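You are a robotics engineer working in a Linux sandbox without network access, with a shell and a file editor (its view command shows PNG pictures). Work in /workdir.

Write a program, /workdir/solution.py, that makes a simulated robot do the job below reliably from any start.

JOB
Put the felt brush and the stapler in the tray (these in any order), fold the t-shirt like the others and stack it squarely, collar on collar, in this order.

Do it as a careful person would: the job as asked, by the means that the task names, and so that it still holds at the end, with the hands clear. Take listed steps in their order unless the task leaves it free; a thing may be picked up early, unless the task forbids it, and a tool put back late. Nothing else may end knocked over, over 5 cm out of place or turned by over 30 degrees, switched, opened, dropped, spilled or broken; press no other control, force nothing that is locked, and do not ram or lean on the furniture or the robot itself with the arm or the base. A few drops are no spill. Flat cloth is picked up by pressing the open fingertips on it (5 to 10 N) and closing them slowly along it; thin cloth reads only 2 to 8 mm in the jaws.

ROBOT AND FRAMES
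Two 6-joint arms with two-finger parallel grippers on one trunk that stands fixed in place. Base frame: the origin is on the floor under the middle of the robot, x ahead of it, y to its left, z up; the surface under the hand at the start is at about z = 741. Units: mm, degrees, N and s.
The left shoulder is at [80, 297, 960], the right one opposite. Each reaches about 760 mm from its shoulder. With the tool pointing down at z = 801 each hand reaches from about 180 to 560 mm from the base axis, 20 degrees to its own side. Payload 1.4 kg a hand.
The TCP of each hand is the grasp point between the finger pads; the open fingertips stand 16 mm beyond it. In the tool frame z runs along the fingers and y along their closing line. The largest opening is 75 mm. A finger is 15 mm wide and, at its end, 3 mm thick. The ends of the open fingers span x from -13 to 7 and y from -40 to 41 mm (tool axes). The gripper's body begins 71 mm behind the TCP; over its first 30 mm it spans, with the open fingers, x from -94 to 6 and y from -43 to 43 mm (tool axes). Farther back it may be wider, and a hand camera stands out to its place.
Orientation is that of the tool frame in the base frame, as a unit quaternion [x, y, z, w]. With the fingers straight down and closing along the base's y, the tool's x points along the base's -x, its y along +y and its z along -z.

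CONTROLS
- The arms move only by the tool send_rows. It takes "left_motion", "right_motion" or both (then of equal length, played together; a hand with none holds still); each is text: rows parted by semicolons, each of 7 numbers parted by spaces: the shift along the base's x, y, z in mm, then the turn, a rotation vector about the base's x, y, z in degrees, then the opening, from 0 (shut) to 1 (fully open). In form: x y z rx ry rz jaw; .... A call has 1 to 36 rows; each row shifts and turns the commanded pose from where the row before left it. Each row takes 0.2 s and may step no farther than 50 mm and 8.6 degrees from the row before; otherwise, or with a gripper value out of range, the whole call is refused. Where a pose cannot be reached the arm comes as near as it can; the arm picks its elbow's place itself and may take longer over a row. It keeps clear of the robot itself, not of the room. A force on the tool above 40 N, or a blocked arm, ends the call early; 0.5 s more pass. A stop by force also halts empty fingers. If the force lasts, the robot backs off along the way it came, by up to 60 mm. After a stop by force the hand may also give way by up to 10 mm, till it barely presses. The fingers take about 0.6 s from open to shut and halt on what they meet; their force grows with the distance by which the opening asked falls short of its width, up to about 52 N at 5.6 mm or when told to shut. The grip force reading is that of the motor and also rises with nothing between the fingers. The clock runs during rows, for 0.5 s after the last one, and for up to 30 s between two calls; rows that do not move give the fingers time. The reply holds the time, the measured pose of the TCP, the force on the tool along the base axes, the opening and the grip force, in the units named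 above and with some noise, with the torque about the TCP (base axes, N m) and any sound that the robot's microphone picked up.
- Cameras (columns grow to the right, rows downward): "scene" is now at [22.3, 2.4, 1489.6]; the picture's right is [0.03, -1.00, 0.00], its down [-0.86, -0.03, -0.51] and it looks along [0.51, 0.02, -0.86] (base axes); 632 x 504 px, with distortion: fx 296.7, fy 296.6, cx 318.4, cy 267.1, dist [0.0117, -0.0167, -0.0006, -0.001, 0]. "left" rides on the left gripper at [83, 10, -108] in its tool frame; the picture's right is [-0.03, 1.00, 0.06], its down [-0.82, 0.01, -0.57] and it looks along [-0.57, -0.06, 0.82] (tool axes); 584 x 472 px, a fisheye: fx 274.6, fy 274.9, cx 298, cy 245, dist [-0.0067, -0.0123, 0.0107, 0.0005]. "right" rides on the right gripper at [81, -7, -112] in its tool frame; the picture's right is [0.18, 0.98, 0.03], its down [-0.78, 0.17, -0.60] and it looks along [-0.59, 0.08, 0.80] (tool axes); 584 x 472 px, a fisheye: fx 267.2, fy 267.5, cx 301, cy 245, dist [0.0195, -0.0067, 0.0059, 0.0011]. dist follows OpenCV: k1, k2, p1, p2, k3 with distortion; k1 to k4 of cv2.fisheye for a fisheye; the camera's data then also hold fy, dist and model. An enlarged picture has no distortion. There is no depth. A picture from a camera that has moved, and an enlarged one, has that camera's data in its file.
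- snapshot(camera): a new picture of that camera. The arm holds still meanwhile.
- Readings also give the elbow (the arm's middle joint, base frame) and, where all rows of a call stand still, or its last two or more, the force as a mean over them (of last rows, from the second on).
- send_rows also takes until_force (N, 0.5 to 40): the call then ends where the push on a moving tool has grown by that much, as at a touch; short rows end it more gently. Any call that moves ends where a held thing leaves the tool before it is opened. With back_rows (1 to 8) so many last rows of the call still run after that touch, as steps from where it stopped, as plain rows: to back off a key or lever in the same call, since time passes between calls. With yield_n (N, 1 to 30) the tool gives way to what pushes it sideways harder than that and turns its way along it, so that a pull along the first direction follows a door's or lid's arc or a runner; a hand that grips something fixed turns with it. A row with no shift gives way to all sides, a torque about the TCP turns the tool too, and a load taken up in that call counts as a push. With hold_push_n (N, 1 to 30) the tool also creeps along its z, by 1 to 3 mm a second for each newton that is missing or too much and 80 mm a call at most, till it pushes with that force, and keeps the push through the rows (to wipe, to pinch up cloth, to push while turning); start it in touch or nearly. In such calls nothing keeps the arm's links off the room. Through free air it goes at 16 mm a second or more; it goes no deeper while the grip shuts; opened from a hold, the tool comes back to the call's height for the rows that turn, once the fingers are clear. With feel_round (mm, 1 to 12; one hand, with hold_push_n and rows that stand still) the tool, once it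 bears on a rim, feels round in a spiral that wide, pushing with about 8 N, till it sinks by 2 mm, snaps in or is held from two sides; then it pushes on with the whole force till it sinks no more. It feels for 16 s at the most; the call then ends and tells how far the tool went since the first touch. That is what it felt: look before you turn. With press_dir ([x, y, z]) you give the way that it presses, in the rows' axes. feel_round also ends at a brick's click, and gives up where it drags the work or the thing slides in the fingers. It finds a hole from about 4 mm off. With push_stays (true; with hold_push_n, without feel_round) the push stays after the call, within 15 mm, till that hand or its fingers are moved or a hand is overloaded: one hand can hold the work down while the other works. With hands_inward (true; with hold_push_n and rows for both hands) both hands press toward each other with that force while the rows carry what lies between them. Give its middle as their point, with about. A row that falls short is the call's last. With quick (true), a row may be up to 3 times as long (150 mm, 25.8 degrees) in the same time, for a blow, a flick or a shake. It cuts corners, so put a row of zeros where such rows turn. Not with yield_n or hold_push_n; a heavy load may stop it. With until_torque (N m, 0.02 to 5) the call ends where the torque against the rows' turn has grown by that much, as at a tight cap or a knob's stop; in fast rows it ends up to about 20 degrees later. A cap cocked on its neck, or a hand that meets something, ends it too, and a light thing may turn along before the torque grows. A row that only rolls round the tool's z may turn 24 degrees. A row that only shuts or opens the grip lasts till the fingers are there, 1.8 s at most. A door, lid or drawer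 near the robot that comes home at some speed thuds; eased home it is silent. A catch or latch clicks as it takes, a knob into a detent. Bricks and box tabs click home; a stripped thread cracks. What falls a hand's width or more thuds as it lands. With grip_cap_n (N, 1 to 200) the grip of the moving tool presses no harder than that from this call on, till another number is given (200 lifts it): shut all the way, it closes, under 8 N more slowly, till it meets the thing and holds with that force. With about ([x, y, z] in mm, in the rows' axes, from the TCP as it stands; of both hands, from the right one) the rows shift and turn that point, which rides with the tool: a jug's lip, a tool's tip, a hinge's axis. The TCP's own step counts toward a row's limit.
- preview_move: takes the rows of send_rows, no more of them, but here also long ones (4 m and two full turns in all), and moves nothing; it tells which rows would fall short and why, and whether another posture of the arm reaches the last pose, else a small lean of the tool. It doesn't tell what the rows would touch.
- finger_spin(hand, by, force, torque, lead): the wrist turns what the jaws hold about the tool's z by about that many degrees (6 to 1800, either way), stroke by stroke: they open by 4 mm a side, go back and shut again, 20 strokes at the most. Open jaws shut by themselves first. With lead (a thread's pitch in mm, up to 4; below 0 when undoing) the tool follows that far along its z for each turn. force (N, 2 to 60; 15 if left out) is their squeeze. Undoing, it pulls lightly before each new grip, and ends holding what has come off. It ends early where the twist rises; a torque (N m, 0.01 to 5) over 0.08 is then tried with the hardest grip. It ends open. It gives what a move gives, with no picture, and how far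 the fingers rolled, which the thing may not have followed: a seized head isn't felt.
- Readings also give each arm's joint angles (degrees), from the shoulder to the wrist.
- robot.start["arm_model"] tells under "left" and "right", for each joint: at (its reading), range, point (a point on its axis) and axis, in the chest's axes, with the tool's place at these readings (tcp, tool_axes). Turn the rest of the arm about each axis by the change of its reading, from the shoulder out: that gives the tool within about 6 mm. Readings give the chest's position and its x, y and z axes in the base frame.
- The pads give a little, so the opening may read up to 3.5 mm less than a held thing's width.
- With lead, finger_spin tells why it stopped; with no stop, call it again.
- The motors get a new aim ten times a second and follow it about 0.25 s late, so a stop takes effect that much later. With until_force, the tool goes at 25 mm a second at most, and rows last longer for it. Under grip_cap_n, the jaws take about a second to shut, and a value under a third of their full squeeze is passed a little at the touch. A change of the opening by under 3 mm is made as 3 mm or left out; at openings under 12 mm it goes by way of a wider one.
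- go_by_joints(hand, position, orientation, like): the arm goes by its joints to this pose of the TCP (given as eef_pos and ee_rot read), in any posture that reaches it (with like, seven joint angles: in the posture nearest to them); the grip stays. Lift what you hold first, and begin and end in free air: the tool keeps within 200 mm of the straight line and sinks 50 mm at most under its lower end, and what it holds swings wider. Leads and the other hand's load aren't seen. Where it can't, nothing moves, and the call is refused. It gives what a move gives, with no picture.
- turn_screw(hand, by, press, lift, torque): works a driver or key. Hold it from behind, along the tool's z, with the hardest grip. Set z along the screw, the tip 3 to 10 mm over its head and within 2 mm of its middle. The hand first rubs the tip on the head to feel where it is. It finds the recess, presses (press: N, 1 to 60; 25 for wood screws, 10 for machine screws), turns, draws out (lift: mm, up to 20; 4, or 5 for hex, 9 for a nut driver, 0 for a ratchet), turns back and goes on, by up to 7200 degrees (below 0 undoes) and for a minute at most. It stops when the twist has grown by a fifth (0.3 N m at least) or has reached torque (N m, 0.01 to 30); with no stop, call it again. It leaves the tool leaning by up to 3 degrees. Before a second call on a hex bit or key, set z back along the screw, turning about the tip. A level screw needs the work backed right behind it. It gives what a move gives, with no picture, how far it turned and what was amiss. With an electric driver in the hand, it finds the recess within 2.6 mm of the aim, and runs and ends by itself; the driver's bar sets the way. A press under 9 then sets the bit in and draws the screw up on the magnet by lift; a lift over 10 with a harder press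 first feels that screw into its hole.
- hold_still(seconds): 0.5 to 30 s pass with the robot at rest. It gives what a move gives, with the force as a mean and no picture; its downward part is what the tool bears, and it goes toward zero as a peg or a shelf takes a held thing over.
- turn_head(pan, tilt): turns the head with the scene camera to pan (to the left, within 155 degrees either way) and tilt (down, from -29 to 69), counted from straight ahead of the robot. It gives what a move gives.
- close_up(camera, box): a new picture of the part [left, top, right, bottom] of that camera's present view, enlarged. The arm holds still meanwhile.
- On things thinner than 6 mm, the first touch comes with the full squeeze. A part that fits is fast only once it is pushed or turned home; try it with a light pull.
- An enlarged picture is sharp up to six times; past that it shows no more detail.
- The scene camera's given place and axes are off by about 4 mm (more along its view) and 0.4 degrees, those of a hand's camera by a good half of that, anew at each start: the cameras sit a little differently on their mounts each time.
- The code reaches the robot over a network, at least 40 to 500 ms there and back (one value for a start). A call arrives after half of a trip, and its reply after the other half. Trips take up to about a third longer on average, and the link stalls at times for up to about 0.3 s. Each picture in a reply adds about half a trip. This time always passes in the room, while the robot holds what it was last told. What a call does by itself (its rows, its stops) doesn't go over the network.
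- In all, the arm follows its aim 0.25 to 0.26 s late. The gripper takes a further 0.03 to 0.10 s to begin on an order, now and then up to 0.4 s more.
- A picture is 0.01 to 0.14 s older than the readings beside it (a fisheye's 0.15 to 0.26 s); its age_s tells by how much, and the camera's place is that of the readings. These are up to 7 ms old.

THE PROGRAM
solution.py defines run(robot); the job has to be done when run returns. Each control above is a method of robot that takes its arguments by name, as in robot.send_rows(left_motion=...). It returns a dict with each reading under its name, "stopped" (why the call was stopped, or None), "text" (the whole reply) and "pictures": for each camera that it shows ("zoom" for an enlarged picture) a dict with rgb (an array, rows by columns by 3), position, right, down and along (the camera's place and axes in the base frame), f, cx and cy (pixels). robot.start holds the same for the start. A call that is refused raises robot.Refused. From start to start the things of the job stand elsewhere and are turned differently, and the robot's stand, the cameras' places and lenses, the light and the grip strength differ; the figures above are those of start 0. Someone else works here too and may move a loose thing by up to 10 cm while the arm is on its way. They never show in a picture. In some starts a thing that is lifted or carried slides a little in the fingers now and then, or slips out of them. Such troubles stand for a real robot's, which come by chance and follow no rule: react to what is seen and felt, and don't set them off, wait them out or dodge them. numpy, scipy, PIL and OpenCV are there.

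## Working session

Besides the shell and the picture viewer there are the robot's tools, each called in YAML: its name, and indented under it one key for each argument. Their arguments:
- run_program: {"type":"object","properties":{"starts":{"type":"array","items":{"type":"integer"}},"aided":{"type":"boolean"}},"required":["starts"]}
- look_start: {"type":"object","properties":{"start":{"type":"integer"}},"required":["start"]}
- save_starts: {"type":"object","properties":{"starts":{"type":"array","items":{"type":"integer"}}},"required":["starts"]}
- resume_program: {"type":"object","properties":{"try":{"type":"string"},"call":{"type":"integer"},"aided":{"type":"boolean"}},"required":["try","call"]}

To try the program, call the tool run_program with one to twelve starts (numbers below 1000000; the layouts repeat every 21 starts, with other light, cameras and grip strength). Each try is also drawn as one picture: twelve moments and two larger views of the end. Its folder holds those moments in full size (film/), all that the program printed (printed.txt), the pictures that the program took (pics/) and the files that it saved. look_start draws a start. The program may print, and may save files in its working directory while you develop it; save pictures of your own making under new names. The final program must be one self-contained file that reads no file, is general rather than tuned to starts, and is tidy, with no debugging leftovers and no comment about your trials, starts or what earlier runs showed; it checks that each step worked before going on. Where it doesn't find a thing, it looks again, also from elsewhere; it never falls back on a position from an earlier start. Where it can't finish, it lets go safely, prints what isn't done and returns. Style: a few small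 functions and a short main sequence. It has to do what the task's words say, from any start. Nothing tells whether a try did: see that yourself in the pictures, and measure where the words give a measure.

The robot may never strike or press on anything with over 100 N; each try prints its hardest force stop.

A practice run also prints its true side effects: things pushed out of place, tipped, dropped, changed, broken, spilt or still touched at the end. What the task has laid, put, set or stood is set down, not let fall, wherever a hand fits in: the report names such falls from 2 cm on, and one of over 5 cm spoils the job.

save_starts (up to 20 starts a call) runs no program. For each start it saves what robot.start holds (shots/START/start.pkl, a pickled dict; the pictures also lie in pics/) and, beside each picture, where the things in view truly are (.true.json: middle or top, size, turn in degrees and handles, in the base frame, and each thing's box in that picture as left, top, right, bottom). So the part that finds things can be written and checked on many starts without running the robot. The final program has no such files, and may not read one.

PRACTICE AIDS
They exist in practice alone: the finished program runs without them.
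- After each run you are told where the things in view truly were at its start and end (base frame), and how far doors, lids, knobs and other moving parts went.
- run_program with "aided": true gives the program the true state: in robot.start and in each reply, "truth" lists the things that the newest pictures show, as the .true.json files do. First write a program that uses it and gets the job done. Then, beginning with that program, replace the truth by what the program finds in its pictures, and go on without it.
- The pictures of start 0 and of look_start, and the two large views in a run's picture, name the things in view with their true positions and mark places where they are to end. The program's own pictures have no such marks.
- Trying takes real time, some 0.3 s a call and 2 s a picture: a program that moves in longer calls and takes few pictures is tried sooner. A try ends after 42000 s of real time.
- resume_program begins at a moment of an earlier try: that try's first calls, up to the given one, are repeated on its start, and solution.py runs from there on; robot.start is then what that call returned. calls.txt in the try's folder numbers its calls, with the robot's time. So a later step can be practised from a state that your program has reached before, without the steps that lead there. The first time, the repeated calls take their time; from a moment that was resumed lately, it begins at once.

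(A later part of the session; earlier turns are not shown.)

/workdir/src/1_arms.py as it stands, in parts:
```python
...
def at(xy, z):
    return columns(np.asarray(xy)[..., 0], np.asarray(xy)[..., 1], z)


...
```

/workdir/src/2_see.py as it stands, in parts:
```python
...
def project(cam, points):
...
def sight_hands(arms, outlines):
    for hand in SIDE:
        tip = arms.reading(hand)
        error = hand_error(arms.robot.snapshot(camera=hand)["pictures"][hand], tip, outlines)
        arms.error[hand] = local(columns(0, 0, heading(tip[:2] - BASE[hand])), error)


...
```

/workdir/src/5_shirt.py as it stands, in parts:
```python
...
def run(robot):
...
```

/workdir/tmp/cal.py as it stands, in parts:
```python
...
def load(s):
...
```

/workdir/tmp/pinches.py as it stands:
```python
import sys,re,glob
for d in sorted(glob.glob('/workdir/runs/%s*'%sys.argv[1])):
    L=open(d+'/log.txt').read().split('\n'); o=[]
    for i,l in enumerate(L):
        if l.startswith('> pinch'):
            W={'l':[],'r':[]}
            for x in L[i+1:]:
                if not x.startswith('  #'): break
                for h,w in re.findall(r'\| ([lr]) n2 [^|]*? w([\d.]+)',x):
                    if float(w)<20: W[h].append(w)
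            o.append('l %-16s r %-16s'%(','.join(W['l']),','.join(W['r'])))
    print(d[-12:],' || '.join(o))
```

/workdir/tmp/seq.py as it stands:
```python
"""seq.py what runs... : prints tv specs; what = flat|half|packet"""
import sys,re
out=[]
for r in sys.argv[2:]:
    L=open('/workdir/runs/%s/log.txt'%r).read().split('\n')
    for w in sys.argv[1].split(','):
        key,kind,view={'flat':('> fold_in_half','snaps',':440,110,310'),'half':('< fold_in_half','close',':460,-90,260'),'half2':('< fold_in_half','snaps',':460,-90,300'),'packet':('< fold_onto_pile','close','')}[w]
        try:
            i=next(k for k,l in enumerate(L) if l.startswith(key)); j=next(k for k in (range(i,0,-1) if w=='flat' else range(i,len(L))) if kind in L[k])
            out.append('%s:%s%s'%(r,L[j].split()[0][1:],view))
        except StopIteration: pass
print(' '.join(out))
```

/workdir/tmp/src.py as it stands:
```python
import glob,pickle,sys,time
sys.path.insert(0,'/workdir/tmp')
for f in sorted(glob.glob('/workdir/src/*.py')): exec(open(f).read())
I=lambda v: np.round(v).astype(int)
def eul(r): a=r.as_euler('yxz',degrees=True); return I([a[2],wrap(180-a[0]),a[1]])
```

run_program:
  starts: [243,218,189,198,300,227,274,346,351,352,355,329]
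  aided: true

```text
start 243: the program ran to its end; ended at 370 s after 155 calls; force stops 1, the hardest at 40 N; side effects: none; picture: runs/024_start243/film.png
truly, at the start (base frame, mm): felt brush middle [549.0, -239.0, 761.0], turned 39.0 degrees; tray top [307.0, -300.0, 750.0], turned 107.0 degrees; stapler middle [668.0, 548.0, 761.0], turned -70.0 degrees; t-shirt middle [443.0, 119.0, 747.0], its own corners (two of the hem, then the upper outer ends) [[175.0, 290.0, 746.0], [273.0, 50.0, 761.0], [578.0, -152.0, 747.0], [558.0, 396.0, 747.0]], the middle of its top edge [665.0, 126.0, 746.0], 100% lying open; tray middle [307.0, -300.0, 760.0], turned -73.0 degrees; folded t-shirt middle [370.0, 547.0, 776.0], turned -93.0 degrees; folded t-shirt middle [379.0, 545.0, 755.0], turned -96.0 degrees
truly, at the end (base frame, mm): felt brush middle [345.0, -312.0, 766.0], turned 15.0 degrees; tray top [307.0, -300.0, 750.0], turned 107.0 degrees; stapler middle [299.0, -271.0, 766.0], turned -162.0 degrees; t-shirt middle [376.0, 543.0, 799.0], its own corners (two of the hem, then the upper outer ends) [[431.0, 519.0, 791.0], [492.0, 455.0, 762.0], [469.0, 570.0, 787.0], [393.0, 504.0, 798.0]], the middle of its top edge [490.0, 561.0, 785.0], 27% lying open; folded t-shirt middle [360.0, 544.0, 776.0], turned -91.0 degrees; folded t-shirt middle [367.0, 541.0, 755.0], turned -92.0 degrees; stapler arm middle [297.0, -271.0, 792.0], turned to -0.0 degrees (shut 0.0, open 9.0); tray middle [307.0, -300.0, 760.0], turned -73.0 degrees
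truly, parts that move: stapler arm turns from 0 (shut) to 9 (open) degrees: -0 at the start, -0 to -0 on the way, -0 at the end

start 218: the program ran to its end; ended at 356 s after 156 calls; force stops 1, the hardest at 40 N; side effects: none; picture: runs/024_start218/film.png
truly, at the start (base frame, mm): felt brush middle [531.0, -222.0, 750.0], turned 85.0 degrees; tray top [312.0, -240.0, 737.0], turned 85.0 degrees; stapler middle [680.0, 580.0, 748.0], turned -128.0 degrees; t-shirt middle [465.0, 131.0, 735.0], its own corners (two of the hem, then the upper outer ends) [[222.0, 334.0, 734.0], [193.0, -29.0, 735.0], [574.0, -146.0, 734.0], [568.0, 283.0, 761.0]], the middle of its top edge [686.0, 119.0, 734.0], 100% lying open; folded t-shirt middle [355.0, 572.0, 763.0], turned -95.0 degrees; folded t-shirt middle [364.0, 572.0, 742.0], turned -98.0 degrees; tray middle [312.0, -240.0, 746.0], turned -95.0 degrees
truly, at the end (base frame, mm): felt brush middle [325.0, -268.0, 755.0], turned -2.0 degrees; tray top [312.0, -240.0, 737.0], turned 85.0 degrees; stapler middle [319.0, -215.0, 753.0], turned 178.0 degrees; t-shirt middle [353.0, 560.0, 787.0], its own corners (two of the hem, then the upper outer ends) [[448.0, 559.0, 776.0], [461.0, 463.0, 756.0], [420.0, 580.0, 775.0], [374.0, 525.0, 778.0]], the middle of its top edge [469.0, 560.0, 778.0], 28% lying open; folded t-shirt middle [345.0, 563.0, 763.0], turned -92.0 degrees; folded t-shirt middle [356.0, 565.0, 742.0], turned -92.0 degrees; tray middle [312.0, -240.0, 746.0], turned -95.0 degrees; stapler arm middle [318.0, -215.0, 779.0], turned to -0.0 degrees (shut 0.0, open 9.0)
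truly, parts that move: stapler arm turns from 0 (shut) to 9 (open) degrees: -0 at the start, -0 to -0 on the way, -0 at the end

start 189: the program ran to its end; ended at 367 s after 159 calls; force stops 1, the hardest at 43 N; side effects: none; picture: runs/024_start189/film.png
truly, at the start (base frame, mm): felt brush middle [469.0, -278.0, 758.0], turned 26.0 degrees; tray top [276.0, -249.0, 746.0], turned 84.0 degrees; stapler middle [596.0, 554.0, 756.0], turned -151.0 degrees; t-shirt middle [444.0, 127.0, 744.0], its own corners (two of the hem, then the upper outer ends) [[192.0, 322.0, 743.0], [333.0, 53.0, 763.0], [549.0, -156.0, 743.0], [585.0, 391.0, 743.0]], the middle of its top edge [663.0, 110.0, 743.0], 98% lying open; folded t-shirt middle [331.0, 526.0, 772.0], turned -85.0 degrees; folded t-shirt middle [343.0, 537.0, 751.0], turned -88.0 degrees; tray middle [276.0, -249.0, 756.0], turned -96.0 degrees; stapler arm middle [595.0, 553.0, 780.0], turned to -0.0 degrees (shut 0.0, open 9.0)
truly, at the end (base frame, mm): felt brush middle [291.0, -270.0, 764.0], turned -8.0 degrees; tray top [276.0, -249.0, 746.0], turned 84.0 degrees; stapler middle [293.0, -220.0, 762.0], turned 173.0 degrees; t-shirt middle [332.0, 519.0, 797.0], its own corners (two of the hem, then the upper outer ends) [[412.0, 592.0, 791.0], [433.0, 515.0, 784.0], [338.0, 557.0, 783.0], [355.0, 504.0, 792.0]], the middle of its top edge [455.0, 528.0, 788.0], 27% lying open; folded t-shirt middle [337.0, 523.0, 772.0], turned -76.0 degrees; folded t-shirt middle [350.0, 526.0, 751.0], turned -77.0 degrees; tray middle [276.0, -249.0, 756.0], turned -96.0 degrees; stapler arm middle [291.0, -220.0, 786.0], turned to -0.0 degrees (shut 0.0, open 9.0)
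truly, parts that move: stapler arm turns from 0 (shut) to 9 (open) degrees: -0 at the start, -0 to -0 on the way, -0 at the end

start 198: the program ran to its end; ended at 378 s after 169 calls; force stops 0; side effects: none; picture: runs/024_start198/film.png
truly, at the start (base frame, mm): felt brush middle [551.0, -324.0, 749.0], turned 50.0 degrees; tray top [355.0, -290.0, 738.0], turned 86.0 degrees; stapler middle [675.0, 454.0, 749.0], turned 138.0 degrees; t-shirt middle [469.0, 120.0, 736.0], its own corners (two of the hem, then the upper outer ends) [[210.0, 284.0, 735.0], [220.0, -76.0, 736.0], [500.0, 38.0, 752.0], [592.0, 387.0, 734.0]], the middle of its top edge [696.0, 117.0, 735.0], 95% lying open; folded t-shirt middle [398.0, 513.0, 764.0], turned -70.0 degrees; folded t-shirt middle [406.0, 526.0, 744.0], turned -73.0 degrees; tray middle [355.0, -290.0, 748.0], turned -94.0 degrees
truly, at the end (base frame, mm): felt brush middle [365.0, -322.0, 755.0], turned -1.0 degrees; tray top [355.0, -290.0, 738.0], turned 86.0 degrees; stapler middle [354.0, -260.0, 755.0], turned 178.0 degrees; t-shirt middle [377.0, 532.0, 783.0], its own corners (two of the hem, then the upper outer ends) [[436.0, 547.0, 776.0], [506.0, 563.0, 751.0], [426.0, 501.0, 776.0], [413.0, 514.0, 781.0]], the middle of its top edge [473.0, 587.0, 781.0], 31% lying open; folded t-shirt middle [392.0, 500.0, 764.0], turned -67.0 degrees; folded t-shirt middle [401.0, 502.0, 744.0], turned -68.0 degrees; stapler arm middle [353.0, -260.0, 780.0], turned to -0.0 degrees (shut 0.0, open 9.0); tray middle [355.0, -290.0, 748.0], turned -94.0 degrees
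truly, parts that move: stapler arm turns from 0 (shut) to 9 (open) degrees: -0 at the start, -0 to -0 on the way, -0 at the end

start 300: the program ran to its end; ended at 332 s after 140 calls; force stops 0; side effects: none; picture: runs/024_start300/film.png
truly, at the start (base frame, mm): felt brush middle [582.0, -325.0, 762.0], turned -147.0 degrees; tray top [299.0, -313.0, 748.0], turned 87.0 degrees; stapler middle [679.0, 411.0, 759.0], turned 176.0 degrees; t-shirt middle [435.0, 77.0, 747.0], its own corners (two of the hem, then the upper outer ends) [[178.0, 264.0, 745.0], [179.0, -100.0, 746.0], [567.0, -188.0, 745.0], [539.0, 217.0, 765.0]], the middle of its top edge [660.0, 87.0, 745.0], 97% lying open; folded t-shirt middle [405.0, 501.0, 775.0], turned -93.0 degrees; folded t-shirt middle [414.0, 501.0, 754.0], turned -96.0 degrees; tray middle [299.0, -313.0, 757.0], turned -93.0 degrees
truly, at the end (base frame, mm): felt brush middle [303.0, -340.0, 766.0], turned -176.0 degrees; tray top [299.0, -313.0, 748.0], turned 87.0 degrees; stapler middle [306.0, -285.0, 764.0], turned -176.0 degrees; t-shirt middle [420.0, 484.0, 800.0], its own corners (two of the hem, then the upper outer ends) [[534.0, 545.0, 787.0], [543.0, 431.0, 783.0], [463.0, 524.0, 786.0], [440.0, 499.0, 793.0]], the middle of its top edge [530.0, 469.0, 793.0], 27% lying open; folded t-shirt middle [420.0, 486.0, 775.0], turned -96.0 degrees; folded t-shirt middle [427.0, 477.0, 754.0], turned -96.0 degrees; tray middle [299.0, -313.0, 757.0], turned -93.0 degrees; stapler arm middle [305.0, -285.0, 788.0], turned to -0.0 degrees (shut 0.0, open 9.0)
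truly, parts that move: stapler arm turns from 0 (shut) to 9 (open) degrees: -0 at the start, -0 to -0 on the way, -0 at the end

start 227: the program ran to its end; ended at 525 s after 245 calls; force stops 0; side effects: none; picture: runs/024_start227/film.png
truly, at the start (base frame, mm): felt brush middle [496.0, -263.0, 751.0], turned -75.0 degrees; tray top [321.0, -313.0, 740.0], turned 102.0 degrees; stapler middle [639.0, 417.0, 750.0], turned 172.0 degrees; t-shirt middle [427.0, 102.0, 738.0], its own corners (two of the hem, then the upper outer ends) [[294.0, 167.0, 750.0], [178.0, -96.0, 737.0], [571.0, -161.0, 738.0], [531.0, 386.0, 737.0]], the middle of its top edge [648.0, 120.0, 736.0], 100% lying open; folded t-shirt middle [257.0, 479.0, 766.0], turned -92.0 degrees; folded t-shirt middle [267.0, 477.0, 745.0], turned -94.0 degrees; tray middle [321.0, -313.0, 749.0], turned -78.0 degrees; stapler arm middle [638.0, 417.0, 775.0], turned to -0.0 degrees (shut 0.0, open 9.0)
truly, at the end (base frame, mm): felt brush middle [333.0, -338.0, 756.0], turned -163.0 degrees; tray top [321.0, -313.0, 740.0], turned 102.0 degrees; stapler middle [318.0, -289.0, 755.0], turned -164.0 degrees; t-shirt middle [303.0, 481.0, 779.0], its own corners (two of the hem, then the upper outer ends) [[318.0, 432.0, 780.0], [373.0, 424.0, 778.0], [431.0, 425.0, 771.0], [327.0, 485.0, 777.0]], the middle of its top edge [409.0, 588.0, 765.0], 36% lying open; folded t-shirt middle [301.0, 478.0, 766.0], turned -80.0 degrees; folded t-shirt middle [308.0, 481.0, 745.0], turned -79.0 degrees; stapler arm middle [317.0, -289.0, 780.0], turned to -0.0 degrees (shut 0.0, open 9.0); tray middle [321.0, -313.0, 749.0], turned -78.0 degrees
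truly, parts that move: stapler arm turns from 0 (shut) to 9 (open) degrees: -0 at the start, -0 to -0 on the way, -0 at the end

start 274: the program ran to its end; ended at 319 s after 151 calls; force stops 0; side effects: none; picture: runs/024_start274/film.png
truly, at the start (base frame, mm): felt brush middle [534.0, -300.0, 761.0], turned -70.0 degrees; tray top [372.0, -333.0, 749.0], turned 93.0 degrees; stapler middle [725.0, 380.0, 761.0], turned -60.0 degrees; t-shirt middle [488.0, 68.0, 747.0], its own corners (two of the hem, then the upper outer ends) [[213.0, 228.0, 746.0], [245.0, -136.0, 747.0], [638.0, -194.0, 747.0], [590.0, 353.0, 747.0]], the middle of its top edge [711.0, 88.0, 746.0], 100% lying open; folded t-shirt middle [382.0, 477.0, 775.0], turned -68.0 degrees; folded t-shirt middle [391.0, 490.0, 755.0], turned -70.0 degrees; tray middle [372.0, -333.0, 758.0], turned -87.0 degrees
truly, at the end (base frame, mm): felt brush middle [388.0, -360.0, 766.0], turned 2.0 degrees; tray top [372.0, -333.0, 749.0], turned 93.0 degrees; stapler middle [368.0, -301.0, 766.0], turned 4.0 degrees; t-shirt middle [389.0, 493.0, 795.0], its own corners (two of the hem, then the upper outer ends) [[468.0, 572.0, 787.0], [489.0, 480.0, 788.0], [439.0, 521.0, 787.0], [425.0, 472.0, 794.0]], the middle of its top edge [509.0, 546.0, 779.0], 33% lying open; folded t-shirt middle [400.0, 477.0, 775.0], turned -67.0 degrees; folded t-shirt middle [408.0, 480.0, 755.0], turned -65.0 degrees; stapler arm middle [369.0, -301.0, 793.0], turned to -0.0 degrees (shut 0.0, open 9.0); tray middle [372.0, -333.0, 758.0], turned -87.0 degrees
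truly, parts that move: stapler arm turns from 0 (shut) to 9 (open) degrees: -0 at the start, -0 to -0 on the way, -0 at the end

start 346: the program ran to its end; ended at 334 s after 169 calls; force stops 0; side effects: none; picture: runs/024_start346/film.png
truly, at the start (base frame, mm): felt brush middle [543.0, -346.0, 757.0], turned 172.0 degrees; tray top [339.0, -413.0, 745.0], turned 88.0 degrees; stapler middle [739.0, 298.0, 756.0], turned -154.0 degrees; t-shirt middle [489.0, -9.0, 742.0], its own corners (two of the hem, then the upper outer ends) [[236.0, 182.0, 741.0], [223.0, -182.0, 743.0], [606.0, -288.0, 742.0], [625.0, 261.0, 742.0]], the middle of its top edge [713.0, -17.0, 741.0], 100% lying open; tray middle [339.0, -413.0, 755.0], turned -92.0 degrees; folded t-shirt middle [414.0, 384.0, 771.0], turned -87.0 degrees; folded t-shirt middle [427.0, 391.0, 750.0], turned -90.0 degrees
truly, at the end (base frame, mm): felt brush middle [345.0, -446.0, 762.0], turned -179.0 degrees; tray top [339.0, -413.0, 745.0], turned 88.0 degrees; stapler middle [347.0, -387.0, 761.0], turned 180.0 degrees; t-shirt middle [431.0, 406.0, 780.0], its own corners (two of the hem, then the upper outer ends) [[474.0, 460.0, 787.0], [560.0, 344.0, 753.0], [562.0, 298.0, 745.0], [487.0, 436.0, 784.0]], the middle of its top edge [542.0, 477.0, 762.0], 39% lying open; stapler arm middle [346.0, -387.0, 787.0], turned to -0.0 degrees (shut 0.0, open 9.0); tray middle [339.0, -413.0, 755.0], turned -92.0 degrees; folded t-shirt middle [419.0, 381.0, 771.0], turned -80.0 degrees; folded t-shirt middle [429.0, 388.0, 750.0], turned -79.0 degrees
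truly, parts that move: stapler arm turns from 0 (shut) to 9 (open) degrees: -0 at the start, -0 to -0 on the way, -0 at the end

start 351: the program ran to its end; ended at 317 s after 152 calls; force stops 0; side effects: none; picture: runs/024_start351/film.png
truly, at the start (base frame, mm): felt brush middle [532.0, -402.0, 755.0], turned 22.0 degrees; tray top [265.0, -404.0, 743.0], turned 88.0 degrees; stapler middle [616.0, 319.0, 754.0], turned -177.0 degrees; t-shirt middle [457.0, -16.0, 742.0], its own corners (two of the hem, then the upper outer ends) [[405.0, 54.0, 757.0], [171.0, -158.0, 742.0], [545.0, -299.0, 741.0], [609.0, 246.0, 741.0]], the middle of its top edge [674.0, -38.0, 740.0], 95% lying open; folded t-shirt middle [352.0, 367.0, 769.0], turned -98.0 degrees; folded t-shirt middle [362.0, 368.0, 749.0], turned -100.0 degrees; tray middle [265.0, -404.0, 752.0], turned -92.0 degrees; stapler arm middle [614.0, 319.0, 779.0], turned to -0.0 degrees (shut 0.0, open 9.0)
truly, at the end (base frame, mm): felt brush middle [266.0, -424.0, 760.0], turned -5.0 degrees; tray top [265.0, -404.0, 743.0], turned 88.0 degrees; stapler middle [267.0, -369.0, 759.0], turned 178.0 degrees; t-shirt middle [365.0, 421.0, 779.0], its own corners (two of the hem, then the upper outer ends) [[425.0, 496.0, 766.0], [456.0, 355.0, 781.0], [401.0, 407.0, 781.0], [408.0, 466.0, 785.0]], the middle of its top edge [490.0, 434.0, 770.0], 34% lying open; stapler arm middle [266.0, -369.0, 784.0], turned to -0.0 degrees (shut 0.0, open 9.0); tray middle [265.0, -404.0, 752.0], turned -92.0 degrees; folded t-shirt middle [360.0, 375.0, 769.0], turned -89.0 degrees; folded t-shirt middle [374.0, 380.0, 749.0], turned -90.0 degrees
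truly, parts that move: stapler arm turns from 0 (shut) to 9 (open) degrees: -0 at the start, -0 to -0 on the way, -0 at the end

start 352: the program ran to its end; ended at 398 s after 164 calls; force stops 1, the hardest at 40 N; side effects: none; picture: runs/024_start352/film.png
truly, at the start (base frame, mm): felt brush middle [565.0, -353.0, 754.0], turned -7.0 degrees; tray top [359.0, -362.0, 742.0], turned 94.0 degrees; stapler middle [606.0, 424.0, 754.0], turned -133.0 degrees; t-shirt middle [469.0, 34.0, 740.0], its own corners (two of the hem, then the upper outer ends) [[203.0, 206.0, 739.0], [217.0, -158.0, 740.0], [607.0, -236.0, 740.0], [586.0, 313.0, 740.0]], the middle of its top edge [693.0, 42.0, 739.0], 100% lying open; folded t-shirt middle [347.0, 418.0, 768.0], turned -110.0 degrees; folded t-shirt middle [357.0, 422.0, 748.0], turned -113.0 degrees; tray middle [359.0, -362.0, 751.0], turned -86.0 degrees; stapler arm middle [604.0, 423.0, 781.0], turned to -0.0 degrees (shut 0.0, open 9.0)
truly, at the end (base frame, mm): felt brush middle [381.0, -389.0, 759.0], turned -2.0 degrees; tray top [359.0, -362.0, 742.0], turned 94.0 degrees; stapler middle [355.0, -331.0, 759.0], turned -177.0 degrees; t-shirt middle [354.0, 426.0, 792.0], its own corners (two of the hem, then the upper outer ends) [[436.0, 397.0, 785.0], [449.0, 327.0, 780.0], [371.0, 441.0, 780.0], [369.0, 386.0, 794.0]], the middle of its top edge [476.0, 399.0, 783.0], 29% lying open; folded t-shirt middle [358.0, 423.0, 768.0], turned -102.0 degrees; folded t-shirt middle [361.0, 414.0, 748.0], turned -101.0 degrees; stapler arm middle [353.0, -331.0, 786.0], turned to -0.0 degrees (shut 0.0, open 9.0); tray middle [359.0, -362.0, 751.0], turned -86.0 degrees
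truly, parts that move: stapler arm turns from 0 (shut) to 9 (open) degrees: -0 at the start, -0 to -0 on the way, -0 at the end

start 355: the program ran to its end; ended at 388 s after 182 calls; force stops 2, the hardest at 40 N; side effects: none; picture: runs/024_start355/film.png
truly, at the start (base frame, mm): felt brush middle [597.0, -273.0, 757.0], turned 92.0 degrees; tray top [294.0, -349.0, 745.0], turned 103.0 degrees; stapler middle [512.0, 428.0, 756.0], turned -79.0 degrees; t-shirt middle [436.0, 59.0, 744.0], its own corners (two of the hem, then the upper outer ends) [[367.0, 157.0, 759.0], [172.0, -119.0, 745.0], [560.0, -211.0, 742.0], [554.0, 338.0, 743.0]], the middle of its top edge [654.0, 64.0, 742.0], 95% lying open; folded t-shirt middle [321.0, 465.0, 771.0], turned -90.0 degrees; folded t-shirt middle [330.0, 467.0, 750.0], turned -93.0 degrees; stapler arm middle [512.0, 427.0, 781.0], turned to -0.0 degrees (shut 0.0, open 9.0); tray middle [294.0, -349.0, 754.0], turned -77.0 degrees
truly, at the end (base frame, mm): felt brush middle [309.0, -380.0, 762.0], turned 16.0 degrees; tray top [294.0, -349.0, 745.0], turned 103.0 degrees; stapler middle [288.0, -328.0, 761.0], turned -165.0 degrees; t-shirt middle [325.0, 454.0, 795.0], its own corners (two of the hem, then the upper outer ends) [[402.0, 474.0, 783.0], [421.0, 389.0, 783.0], [388.0, 450.0, 785.0], [321.0, 423.0, 791.0]], the middle of its top edge [454.0, 464.0, 774.0], 30% lying open; folded t-shirt middle [326.0, 457.0, 771.0], turned -95.0 degrees; folded t-shirt middle [334.0, 447.0, 750.0], turned -96.0 degrees; stapler arm middle [287.0, -328.0, 786.0], turned to -0.0 degrees (shut 0.0, open 9.0); tray middle [294.0, -349.0, 754.0], turned -77.0 degrees
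truly, parts that move: stapler arm turns from 0 (shut) to 9 (open) degrees: -0 at the start, -0 to -0 on the way, -0 at the end

start 329: the program ran to its end; ended at 339 s after 161 calls; force stops 0; side effects: none; picture: runs/024_start329/film.png
truly, at the start (base frame, mm): felt brush middle [513.0, -377.0, 754.0], turned -51.0 degrees; tray top [288.0, -357.0, 742.0], turned 76.0 degrees; stapler middle [782.0, 330.0, 754.0], turned -162.0 degrees; t-shirt middle [487.0, 31.0, 739.0], its own corners (two of the hem, then the upper outer ends) [[249.0, 241.0, 739.0], [208.0, -121.0, 740.0], [582.0, -256.0, 740.0], [644.0, 290.0, 740.0]], the middle of its top edge [709.0, 6.0, 739.0], 100% lying open; tray middle [288.0, -357.0, 751.0], turned -104.0 degrees
truly, at the end (base frame, mm): felt brush middle [289.0, -386.0, 759.0], turned -15.0 degrees; tray top [288.0, -357.0, 742.0], turned 76.0 degrees; stapler middle [304.0, -330.0, 759.0], turned 166.0 degrees; t-shirt middle [459.0, 440.0, 793.0], its own corners (two of the hem, then the upper outer ends) [[564.0, 471.0, 780.0], [549.0, 397.0, 780.0], [466.0, 478.0, 779.0], [484.0, 409.0, 783.0]], the middle of its top edge [577.0, 421.0, 782.0], 27% lying open; tray middle [288.0, -357.0, 751.0], turned -104.0 degrees; stapler arm middle [302.0, -329.0, 785.0], turned to -0.0 degrees (shut 0.0, open 9.0); folded t-shirt middle [473.0, 443.0, 768.0], turned -91.0 degrees; folded t-shirt middle [482.0, 442.0, 747.0], turned -94.0 degrees
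truly, parts that move: stapler arm turns from 0 (shut) to 9 (open) degrees: -0 at the start, -0 to -0 on the way, -0 at the end
```

```bash
cd /workdir; R=$(ls runs | grep ^024_); python3 tmp/tv.py tmp/a.png 4 380 $(python3 tmp/seq.py packet $R); python3 tmp/tv.py tmp/b.png 4 380 $(python3 tmp/seq.py half2 $R); for r in $R; do echo $r $(grep "^= hand_error" runs/$r/log.txt | sed 's/= hand_error//; s/cpu.*//; s/\.[0-9]//g') $(grep "Not done" runs/$r/log.txt); done; python3 tmp/pinches.py 024
```

```text
024_start189 [7 7] [11 -10] [-8 7] [8 -14] [10 13] [8 -4]
024_start198 [2 -5] [-10 -2] [2 8] [7 -16] [4 -4] [9 -4]
024_start218 [1 -3] [9 -8] [-1 9] [11 -24] [3 1] [9 -9]
024_start227 [0 -10] [6 -3] [-1 8] [-0 -7] [1 0] [13 -2]
024_start243 [-2 5] [4 -12] [-3 7] [9 -30] [-1 10] [10 -20]
024_start274 [3 -2] [9 -3] [-1 5] [-2 -2] [6 -0] [8 3]
024_start300 [7 -0] [2 1] [-4 5] [2 0] [7 -2] [8 3]
024_start329 [2 6] [5 2] [-3 2] [-8 -1] [5 5] [0 5]
024_start346 [3 -13] [6 -1] [3 8] [-4 -3] [10 -2] [6 2]
024_start351 [2 6] [10 -0] [-3 5] [-1 -4] [14 5] [7 -5]
024_start352 [5 5] [5 -8] [3 -0] [6 -19] [9 6] [1 -11]
024_start355 [10 3] [8 -3] [-5 -2] [-3 -10] [6 6] [8 -7]
024_start189 l 3.2              r 2.0              || l 6.8              r 4.8             
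024_start198 l 3.2              r 2.4              || l 4.6,6.4          r 5.2             
024_start218 l 3.0              r 1.9              || l 5.2              r 5.9             
024_start227 l 3.6              r 3.1              || l 3.8,4.2,4.3,4.5  r 4.6             
024_start243 l 3.4              r 0.0,2.0          || l 6.5              r 6.1             
024_start274 l 3.4              r 3.6              || l 6.5              r 6.1             
024_start300 l 3.5              r 3.5              || l 6.2              r 4.4             
024_start329 l 3.0              r 3.4              || l 6.1              r 6.5             
024_start346 l 0.0,3.7          r 3.7              || l 4.0,4.3,4.0,4.3  r 5.0             
024_start351 l 3.3              r 3.6              || l 7.2              r 5.1             
024_start352 l 3.0              r 2.0              || l 5.0              r 4.0             
024_start355 l 2.5              r 3.4              || l 4.6,5.7          r 4.0             
```

View /workdir/tmp/a.png

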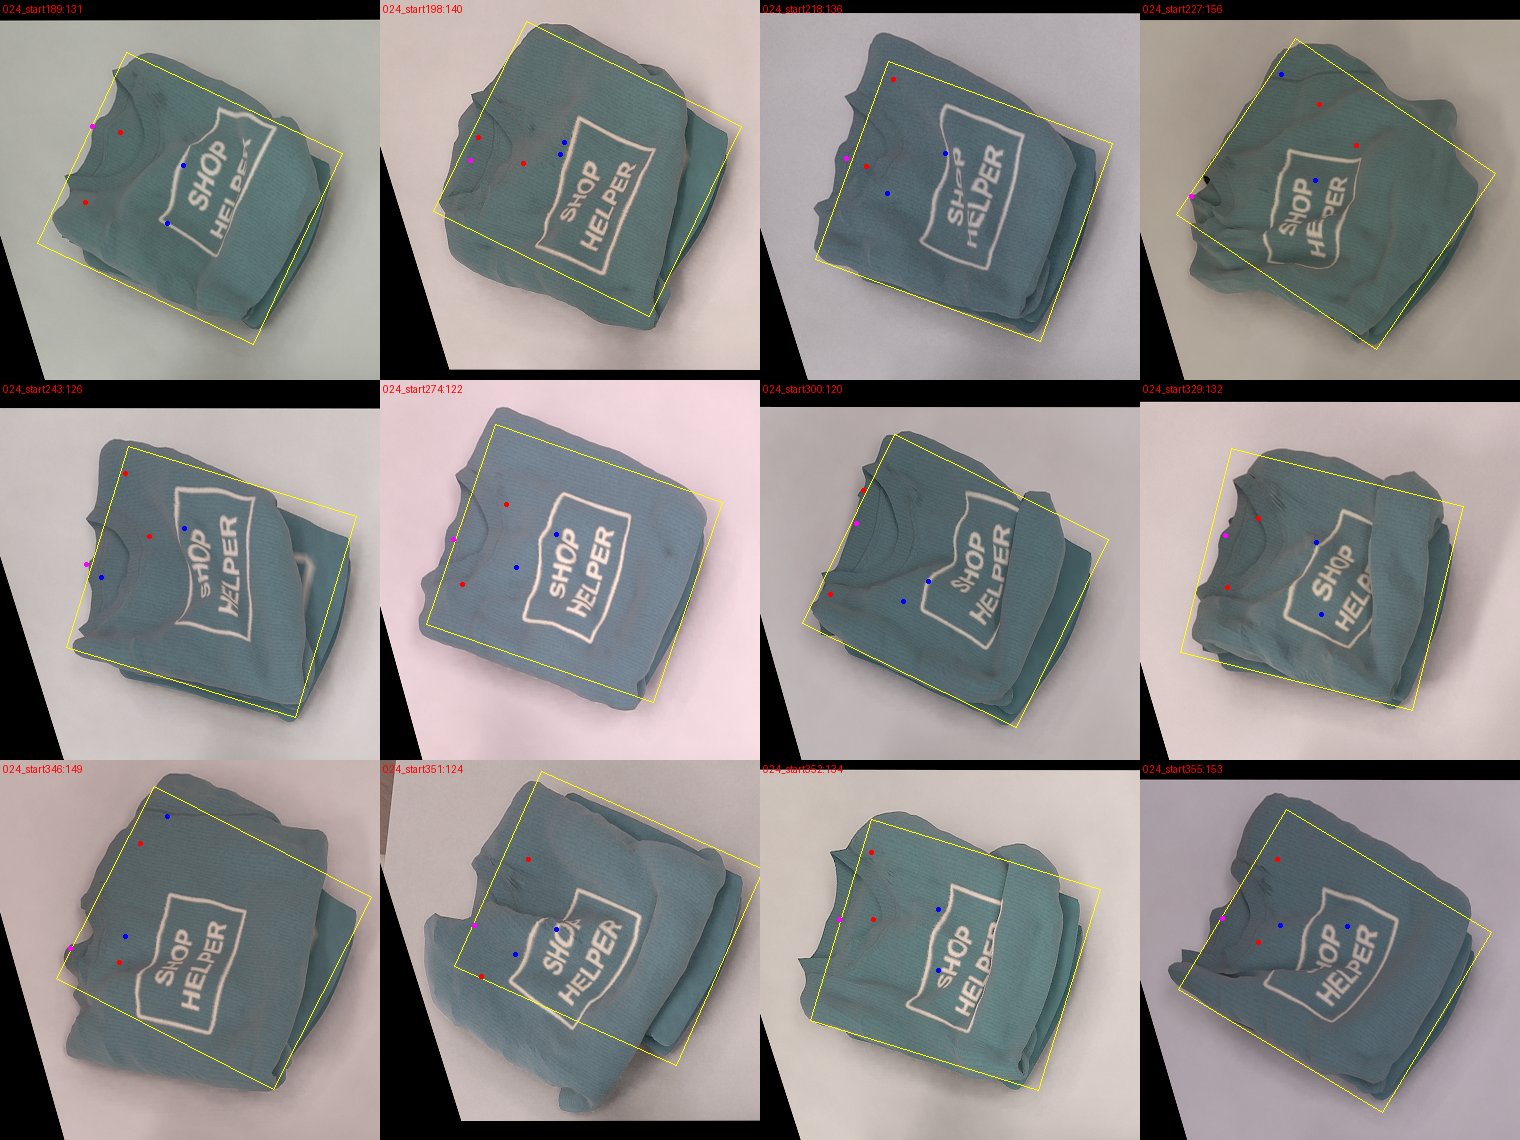

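View /workdir/tmp/b.png

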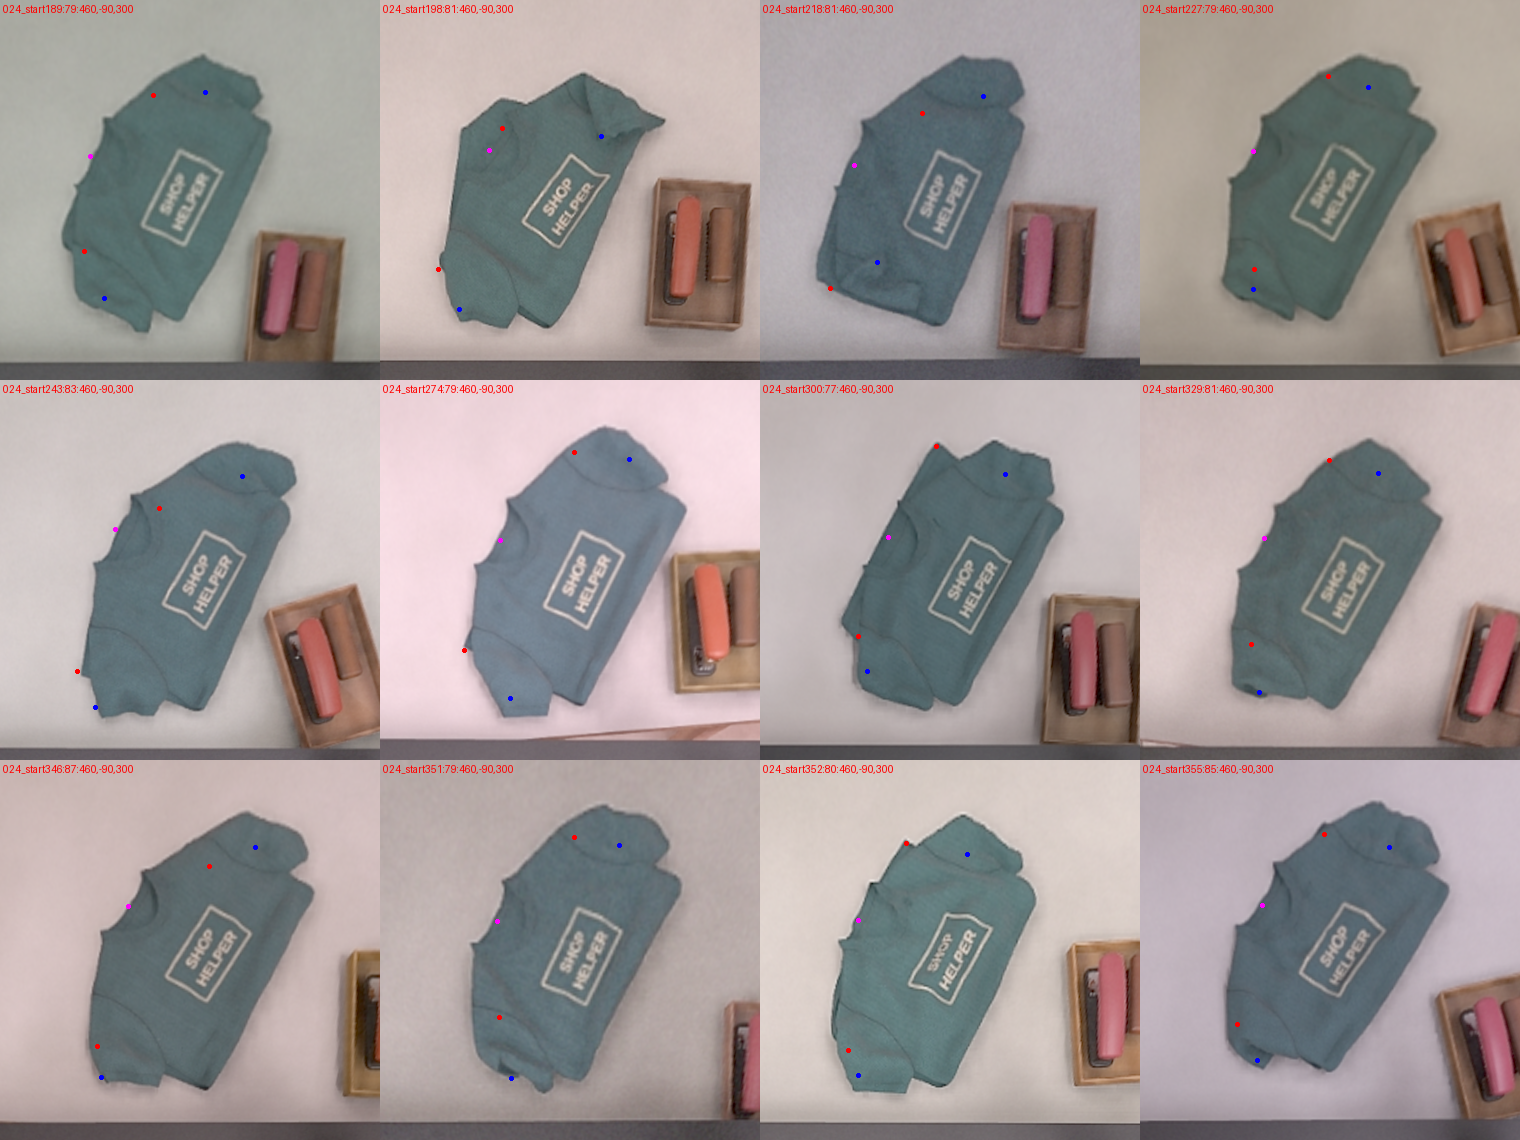

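```bash
cd /workdir && cat > tmp/hang.py <<'EOF'
"""hang.py which(0..3,..) cols run... : crops of HANG pictures"""
import sys,pickle
exec(open('/workdir/tmp/src.py').read())
from PIL import Image, ImageDraw
ims=[]; C=int(sys.argv[2]); S=1560//C
for r in sys.argv[3:]:
    L=open('/workdir/runs/%s/log.txt'%r).read().split('\n'); N=[int(L[i+1].split()[0][1:]) for i,l in enumerate(L) if l=='HANG']
    for k in map(int,sys.argv[1].split(',')):
        if k>=len(N): continue
        c=pickle.load(open('/workdir/runs/%s/cam%03d.pkl'%(r,N[k]),'rb')); m=(np.array(c['state']['left_eef_pos'])+c['state']['right_eef_pos'])/2
        x,y=project(c,at(m,(m[2]+790)/2)); R=120
        J=Image.fromarray(np.uint8((c['rgb']/255)**0.7*255)).resize((S,S),Image.BICUBIC,box=(max(x-R,0),max(y-R,0),max(x-R,0)+2*R,max(y-R,0)+2*R)); D=ImageDraw.Draw(J); D.text((3,3),r[-8:]+':%d'%N[k],fill='red')
        for t in c['truth'] or []:
            if t['name']=='t-shirt':
                for p,col in zip(project(c,np.array(t['own_corners'])),('red','orange','blue','cyan')):
                    p=(p-[max(x-R,0),max(y-R,0)])*S/2/R; D.ellipse([*(p-3),*(p+3)],fill=col)
        ims.append(J)
W=Image.new('RGB',(S*C,S*((len(ims)+C-1)//C)))
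for k,i in enumerate(ims): W.paste(i,(S*(k%C),S*(k//C)))
W.save('/workdir/tmp/a.png')
EOF
python3 tmp/hang.py 2,3 6 $(ls runs | grep ^024_); sed -n '/^> fold_onto/,/^< fold_onto/p' runs/024_start351/log.txt | cut -c1-230
```

```text
> fold_onto_pile (([448 -110 64.4], <435x755>, [-84.4 158]), [428 334 65.4])
> hover (849.6, {r:([353 264], R(65,27,-20)), l:([422 414], R(65,-12,-20))}, 60, (<95x3>, <95x3>, <95x3>, <95x3>))
  #101 t212.6 r1163 send_ | l n28 [425 415 850] R(65,-12,-20) F[0 0 1] w60.0 | r n28 [356 265 854] R(62,38,-20) F[2 5 0] w59.4 
  #102 t-1.0 r1164 snaps left
= hand_error [-3.1 5.4] cpu0.1
  #103 t-1.0 r1165 snaps right
= hand_error [-1.9 -4.1] cpu0.1
< hover {l:(-1.3, 6.1), r:(-4.5, -0.2)} cpu0.3
> hover (772.6, {r:([327 -122], R(64,27,0)), l:([399 27.8], R(64,-12,0))}, 60, (<139x3>, <139x3>))
  #104 t219.6 r1175 send_ | l n30 [400 27.0 775] R(64,-12,-0) F[0 1 2] w60.0 | r n30 [328 -120 771] R(65,27,-0) F[ 4  2 -1] w59.4 
  #105 t-1.0 r1177 snaps left [T t-shir [456 -92.0 747] y90 top773]
= hand_error [14.7 5.8] cpu0.1
  #106 t-1.0 r1182 snaps right
= hand_error [7.0 -5.1] cpu0.1
< hover {l:(7.8, 13.7), r:(2.9, -8.2)} cpu0.3
> pinch (740.6, {r:([327 -122], R(64,27,0)), l:([399 27.8], R(64,-12,0))}, (60, 70, 75, 75), {r:2.5, l:5.0})
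  #107 t221.4 r1214 send_ | l n4 [386 20.9 745] R(65,-12,-0) F[-2  0  2] w60.0 | r n4 [325 -115 747] R(64,28,-0) F[-3 -1  7] w59.4 
  #108 t222.6 r1246 send_ | l n3 [387 19.4 744] R(65,-13,-1) F[-2  2  6] w60.0 | r n3 [326 -115 747] R(65,28,-1) F[-2 -1  8] w59.4 
  #109 t224.9 r1334 send_ | l n1 [395 11.5 743] R(65,-14,-3) F[-2  2  8] w7.2 | r n1 [335 -109 747] R(64,30,-2) F[-1 -1  9] w5.1 
  #110 t225.9 r1376 send_ | l n2 [383 20.6 758] R(65,-13,0) F[ 2  0 -2] w7.2 | r n2 [322 -117 773] R(65,28,0) F[ 1  0 -4] w5.1 
< pinch None cpu0.1
  #111 t233.2 r1622 send_ | l n33 [393 422 1146] R(51,21,-38) F[4 3 5] w6.9 | r n33 [324 280 1148] R(55,73,-10) F[-2 -6 -4] w4.8 
  #112 t235.2 r1719 hold_ 
HANG
  #113 t-1.0 r1723 snaps scene [T t-shir [372 359 1032] y90 top1175]
  #114 t240.7 r1952 send_ | l n24 [383 429 807] R(65,-11,-21) F[4 2 0] w6.9 | r n24 [314 292 817] R(59,44,-19) F[-1 -5  0] w4.8 
  #115 t242.8 r2044 hold_ 
HANG
  #116 t-1.0 r2048 snaps scene [T t-shir [429 330 798] y90 top838]
  #117 t243.8 r2089 send_ | l n1 [383 429 808] R(65,-11,-21) F[0 0 0] w15.9 | r n1 [315 292 817] R(59,44,-19) F[1 2 0] w15.9 
  #118 t245.2 r2139 send_ | l n4 [356 441 823] R(65,-11,-21) F[ 1 -1 -1] w15.9 | r n4 [287 303 834] R(59,44,-19) F[ 0 -4  0] w15.9 
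  #119 t246.3 r2180 send_ | r n3 [274 293 886] R(60,42,-19) F[ 2  3 -2] w15.9 
  #120 t252.9 r2393 send_ | r n29 [172 -563 950] R(-60,1,-0) F[-1  1 -1] w45.0 
  #121 t254.1 r2421 send_ | l n3 [351 447 886] R(65,-12,-21) F[ 0  0 -2] w16.2 
  #122 t256.9 r2457 send_ | l n10 [176 560 949] R(60,1,-0) F[-1  1  0] w45.0 
< fold_onto_pile None cpu1.3
```

View /workdir/tmp/a.png

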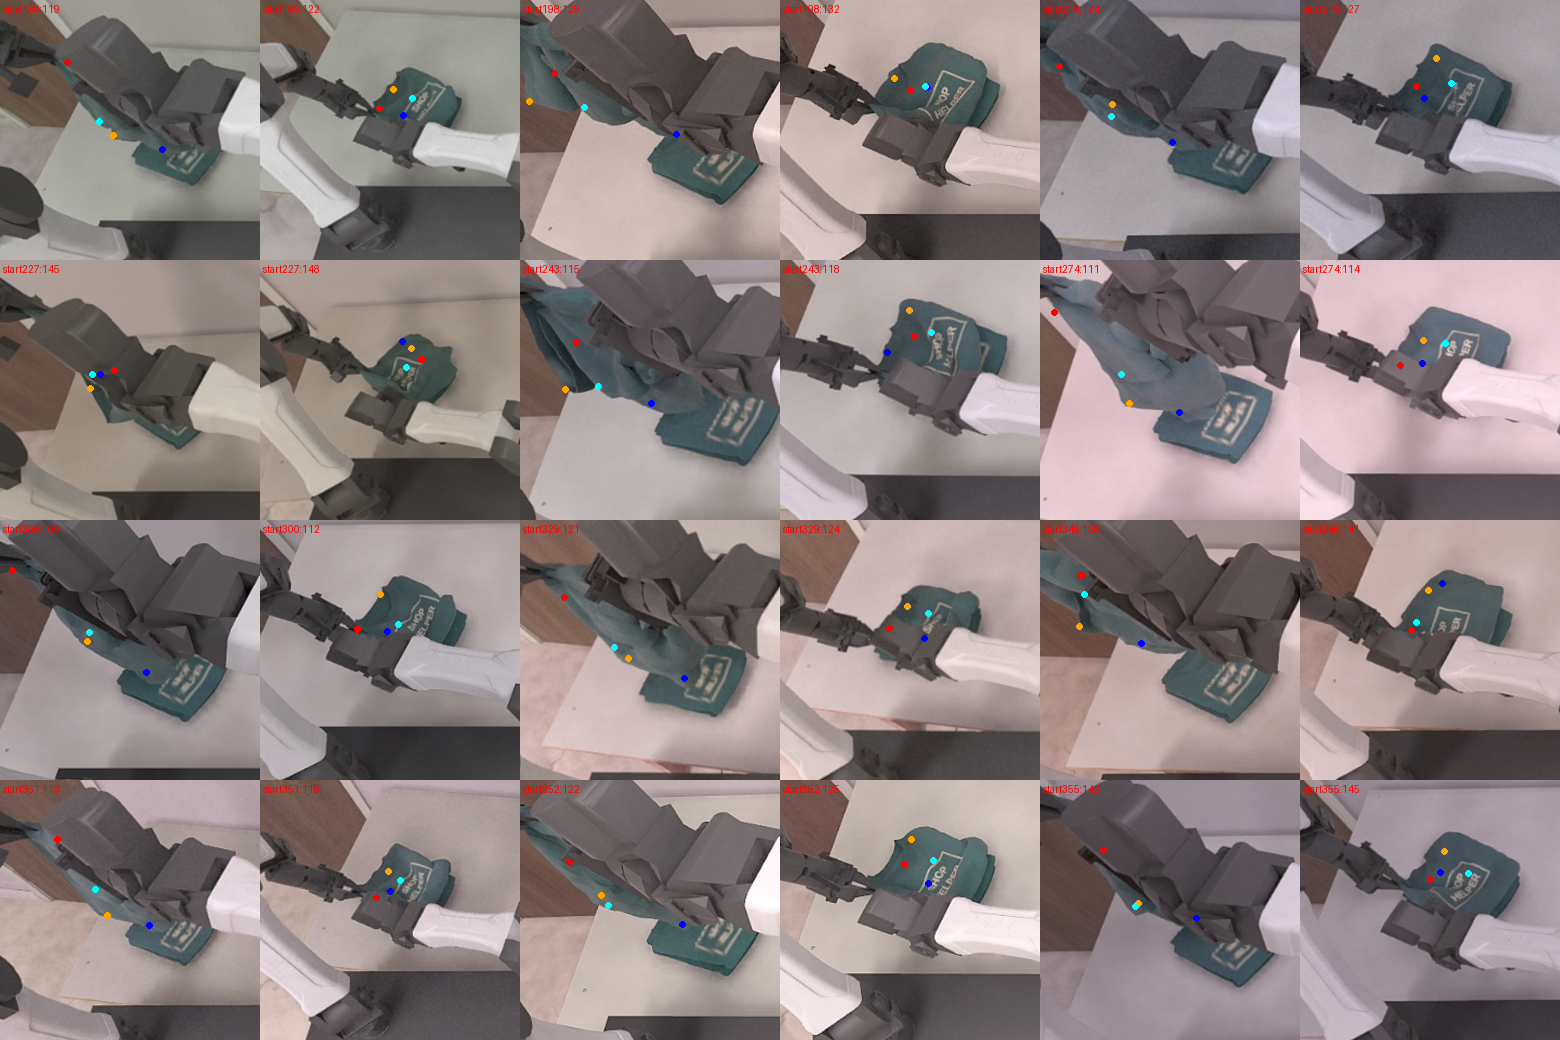

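```bash
cd /workdir && R=$(ls runs | grep ^024_); python3 tmp/tv.py tmp/b.png 3 520 $(python3 tmp/seq.py half 024_start{300,329,352,351,274,346}); sed -i 's/; R=120/; R=120 if k>1 else 150/' tmp/hang.py; python3 tmp/hang.py 0 4 024_start{300,329,352,351,274,346,243,198}
```

```text
(no output)
```

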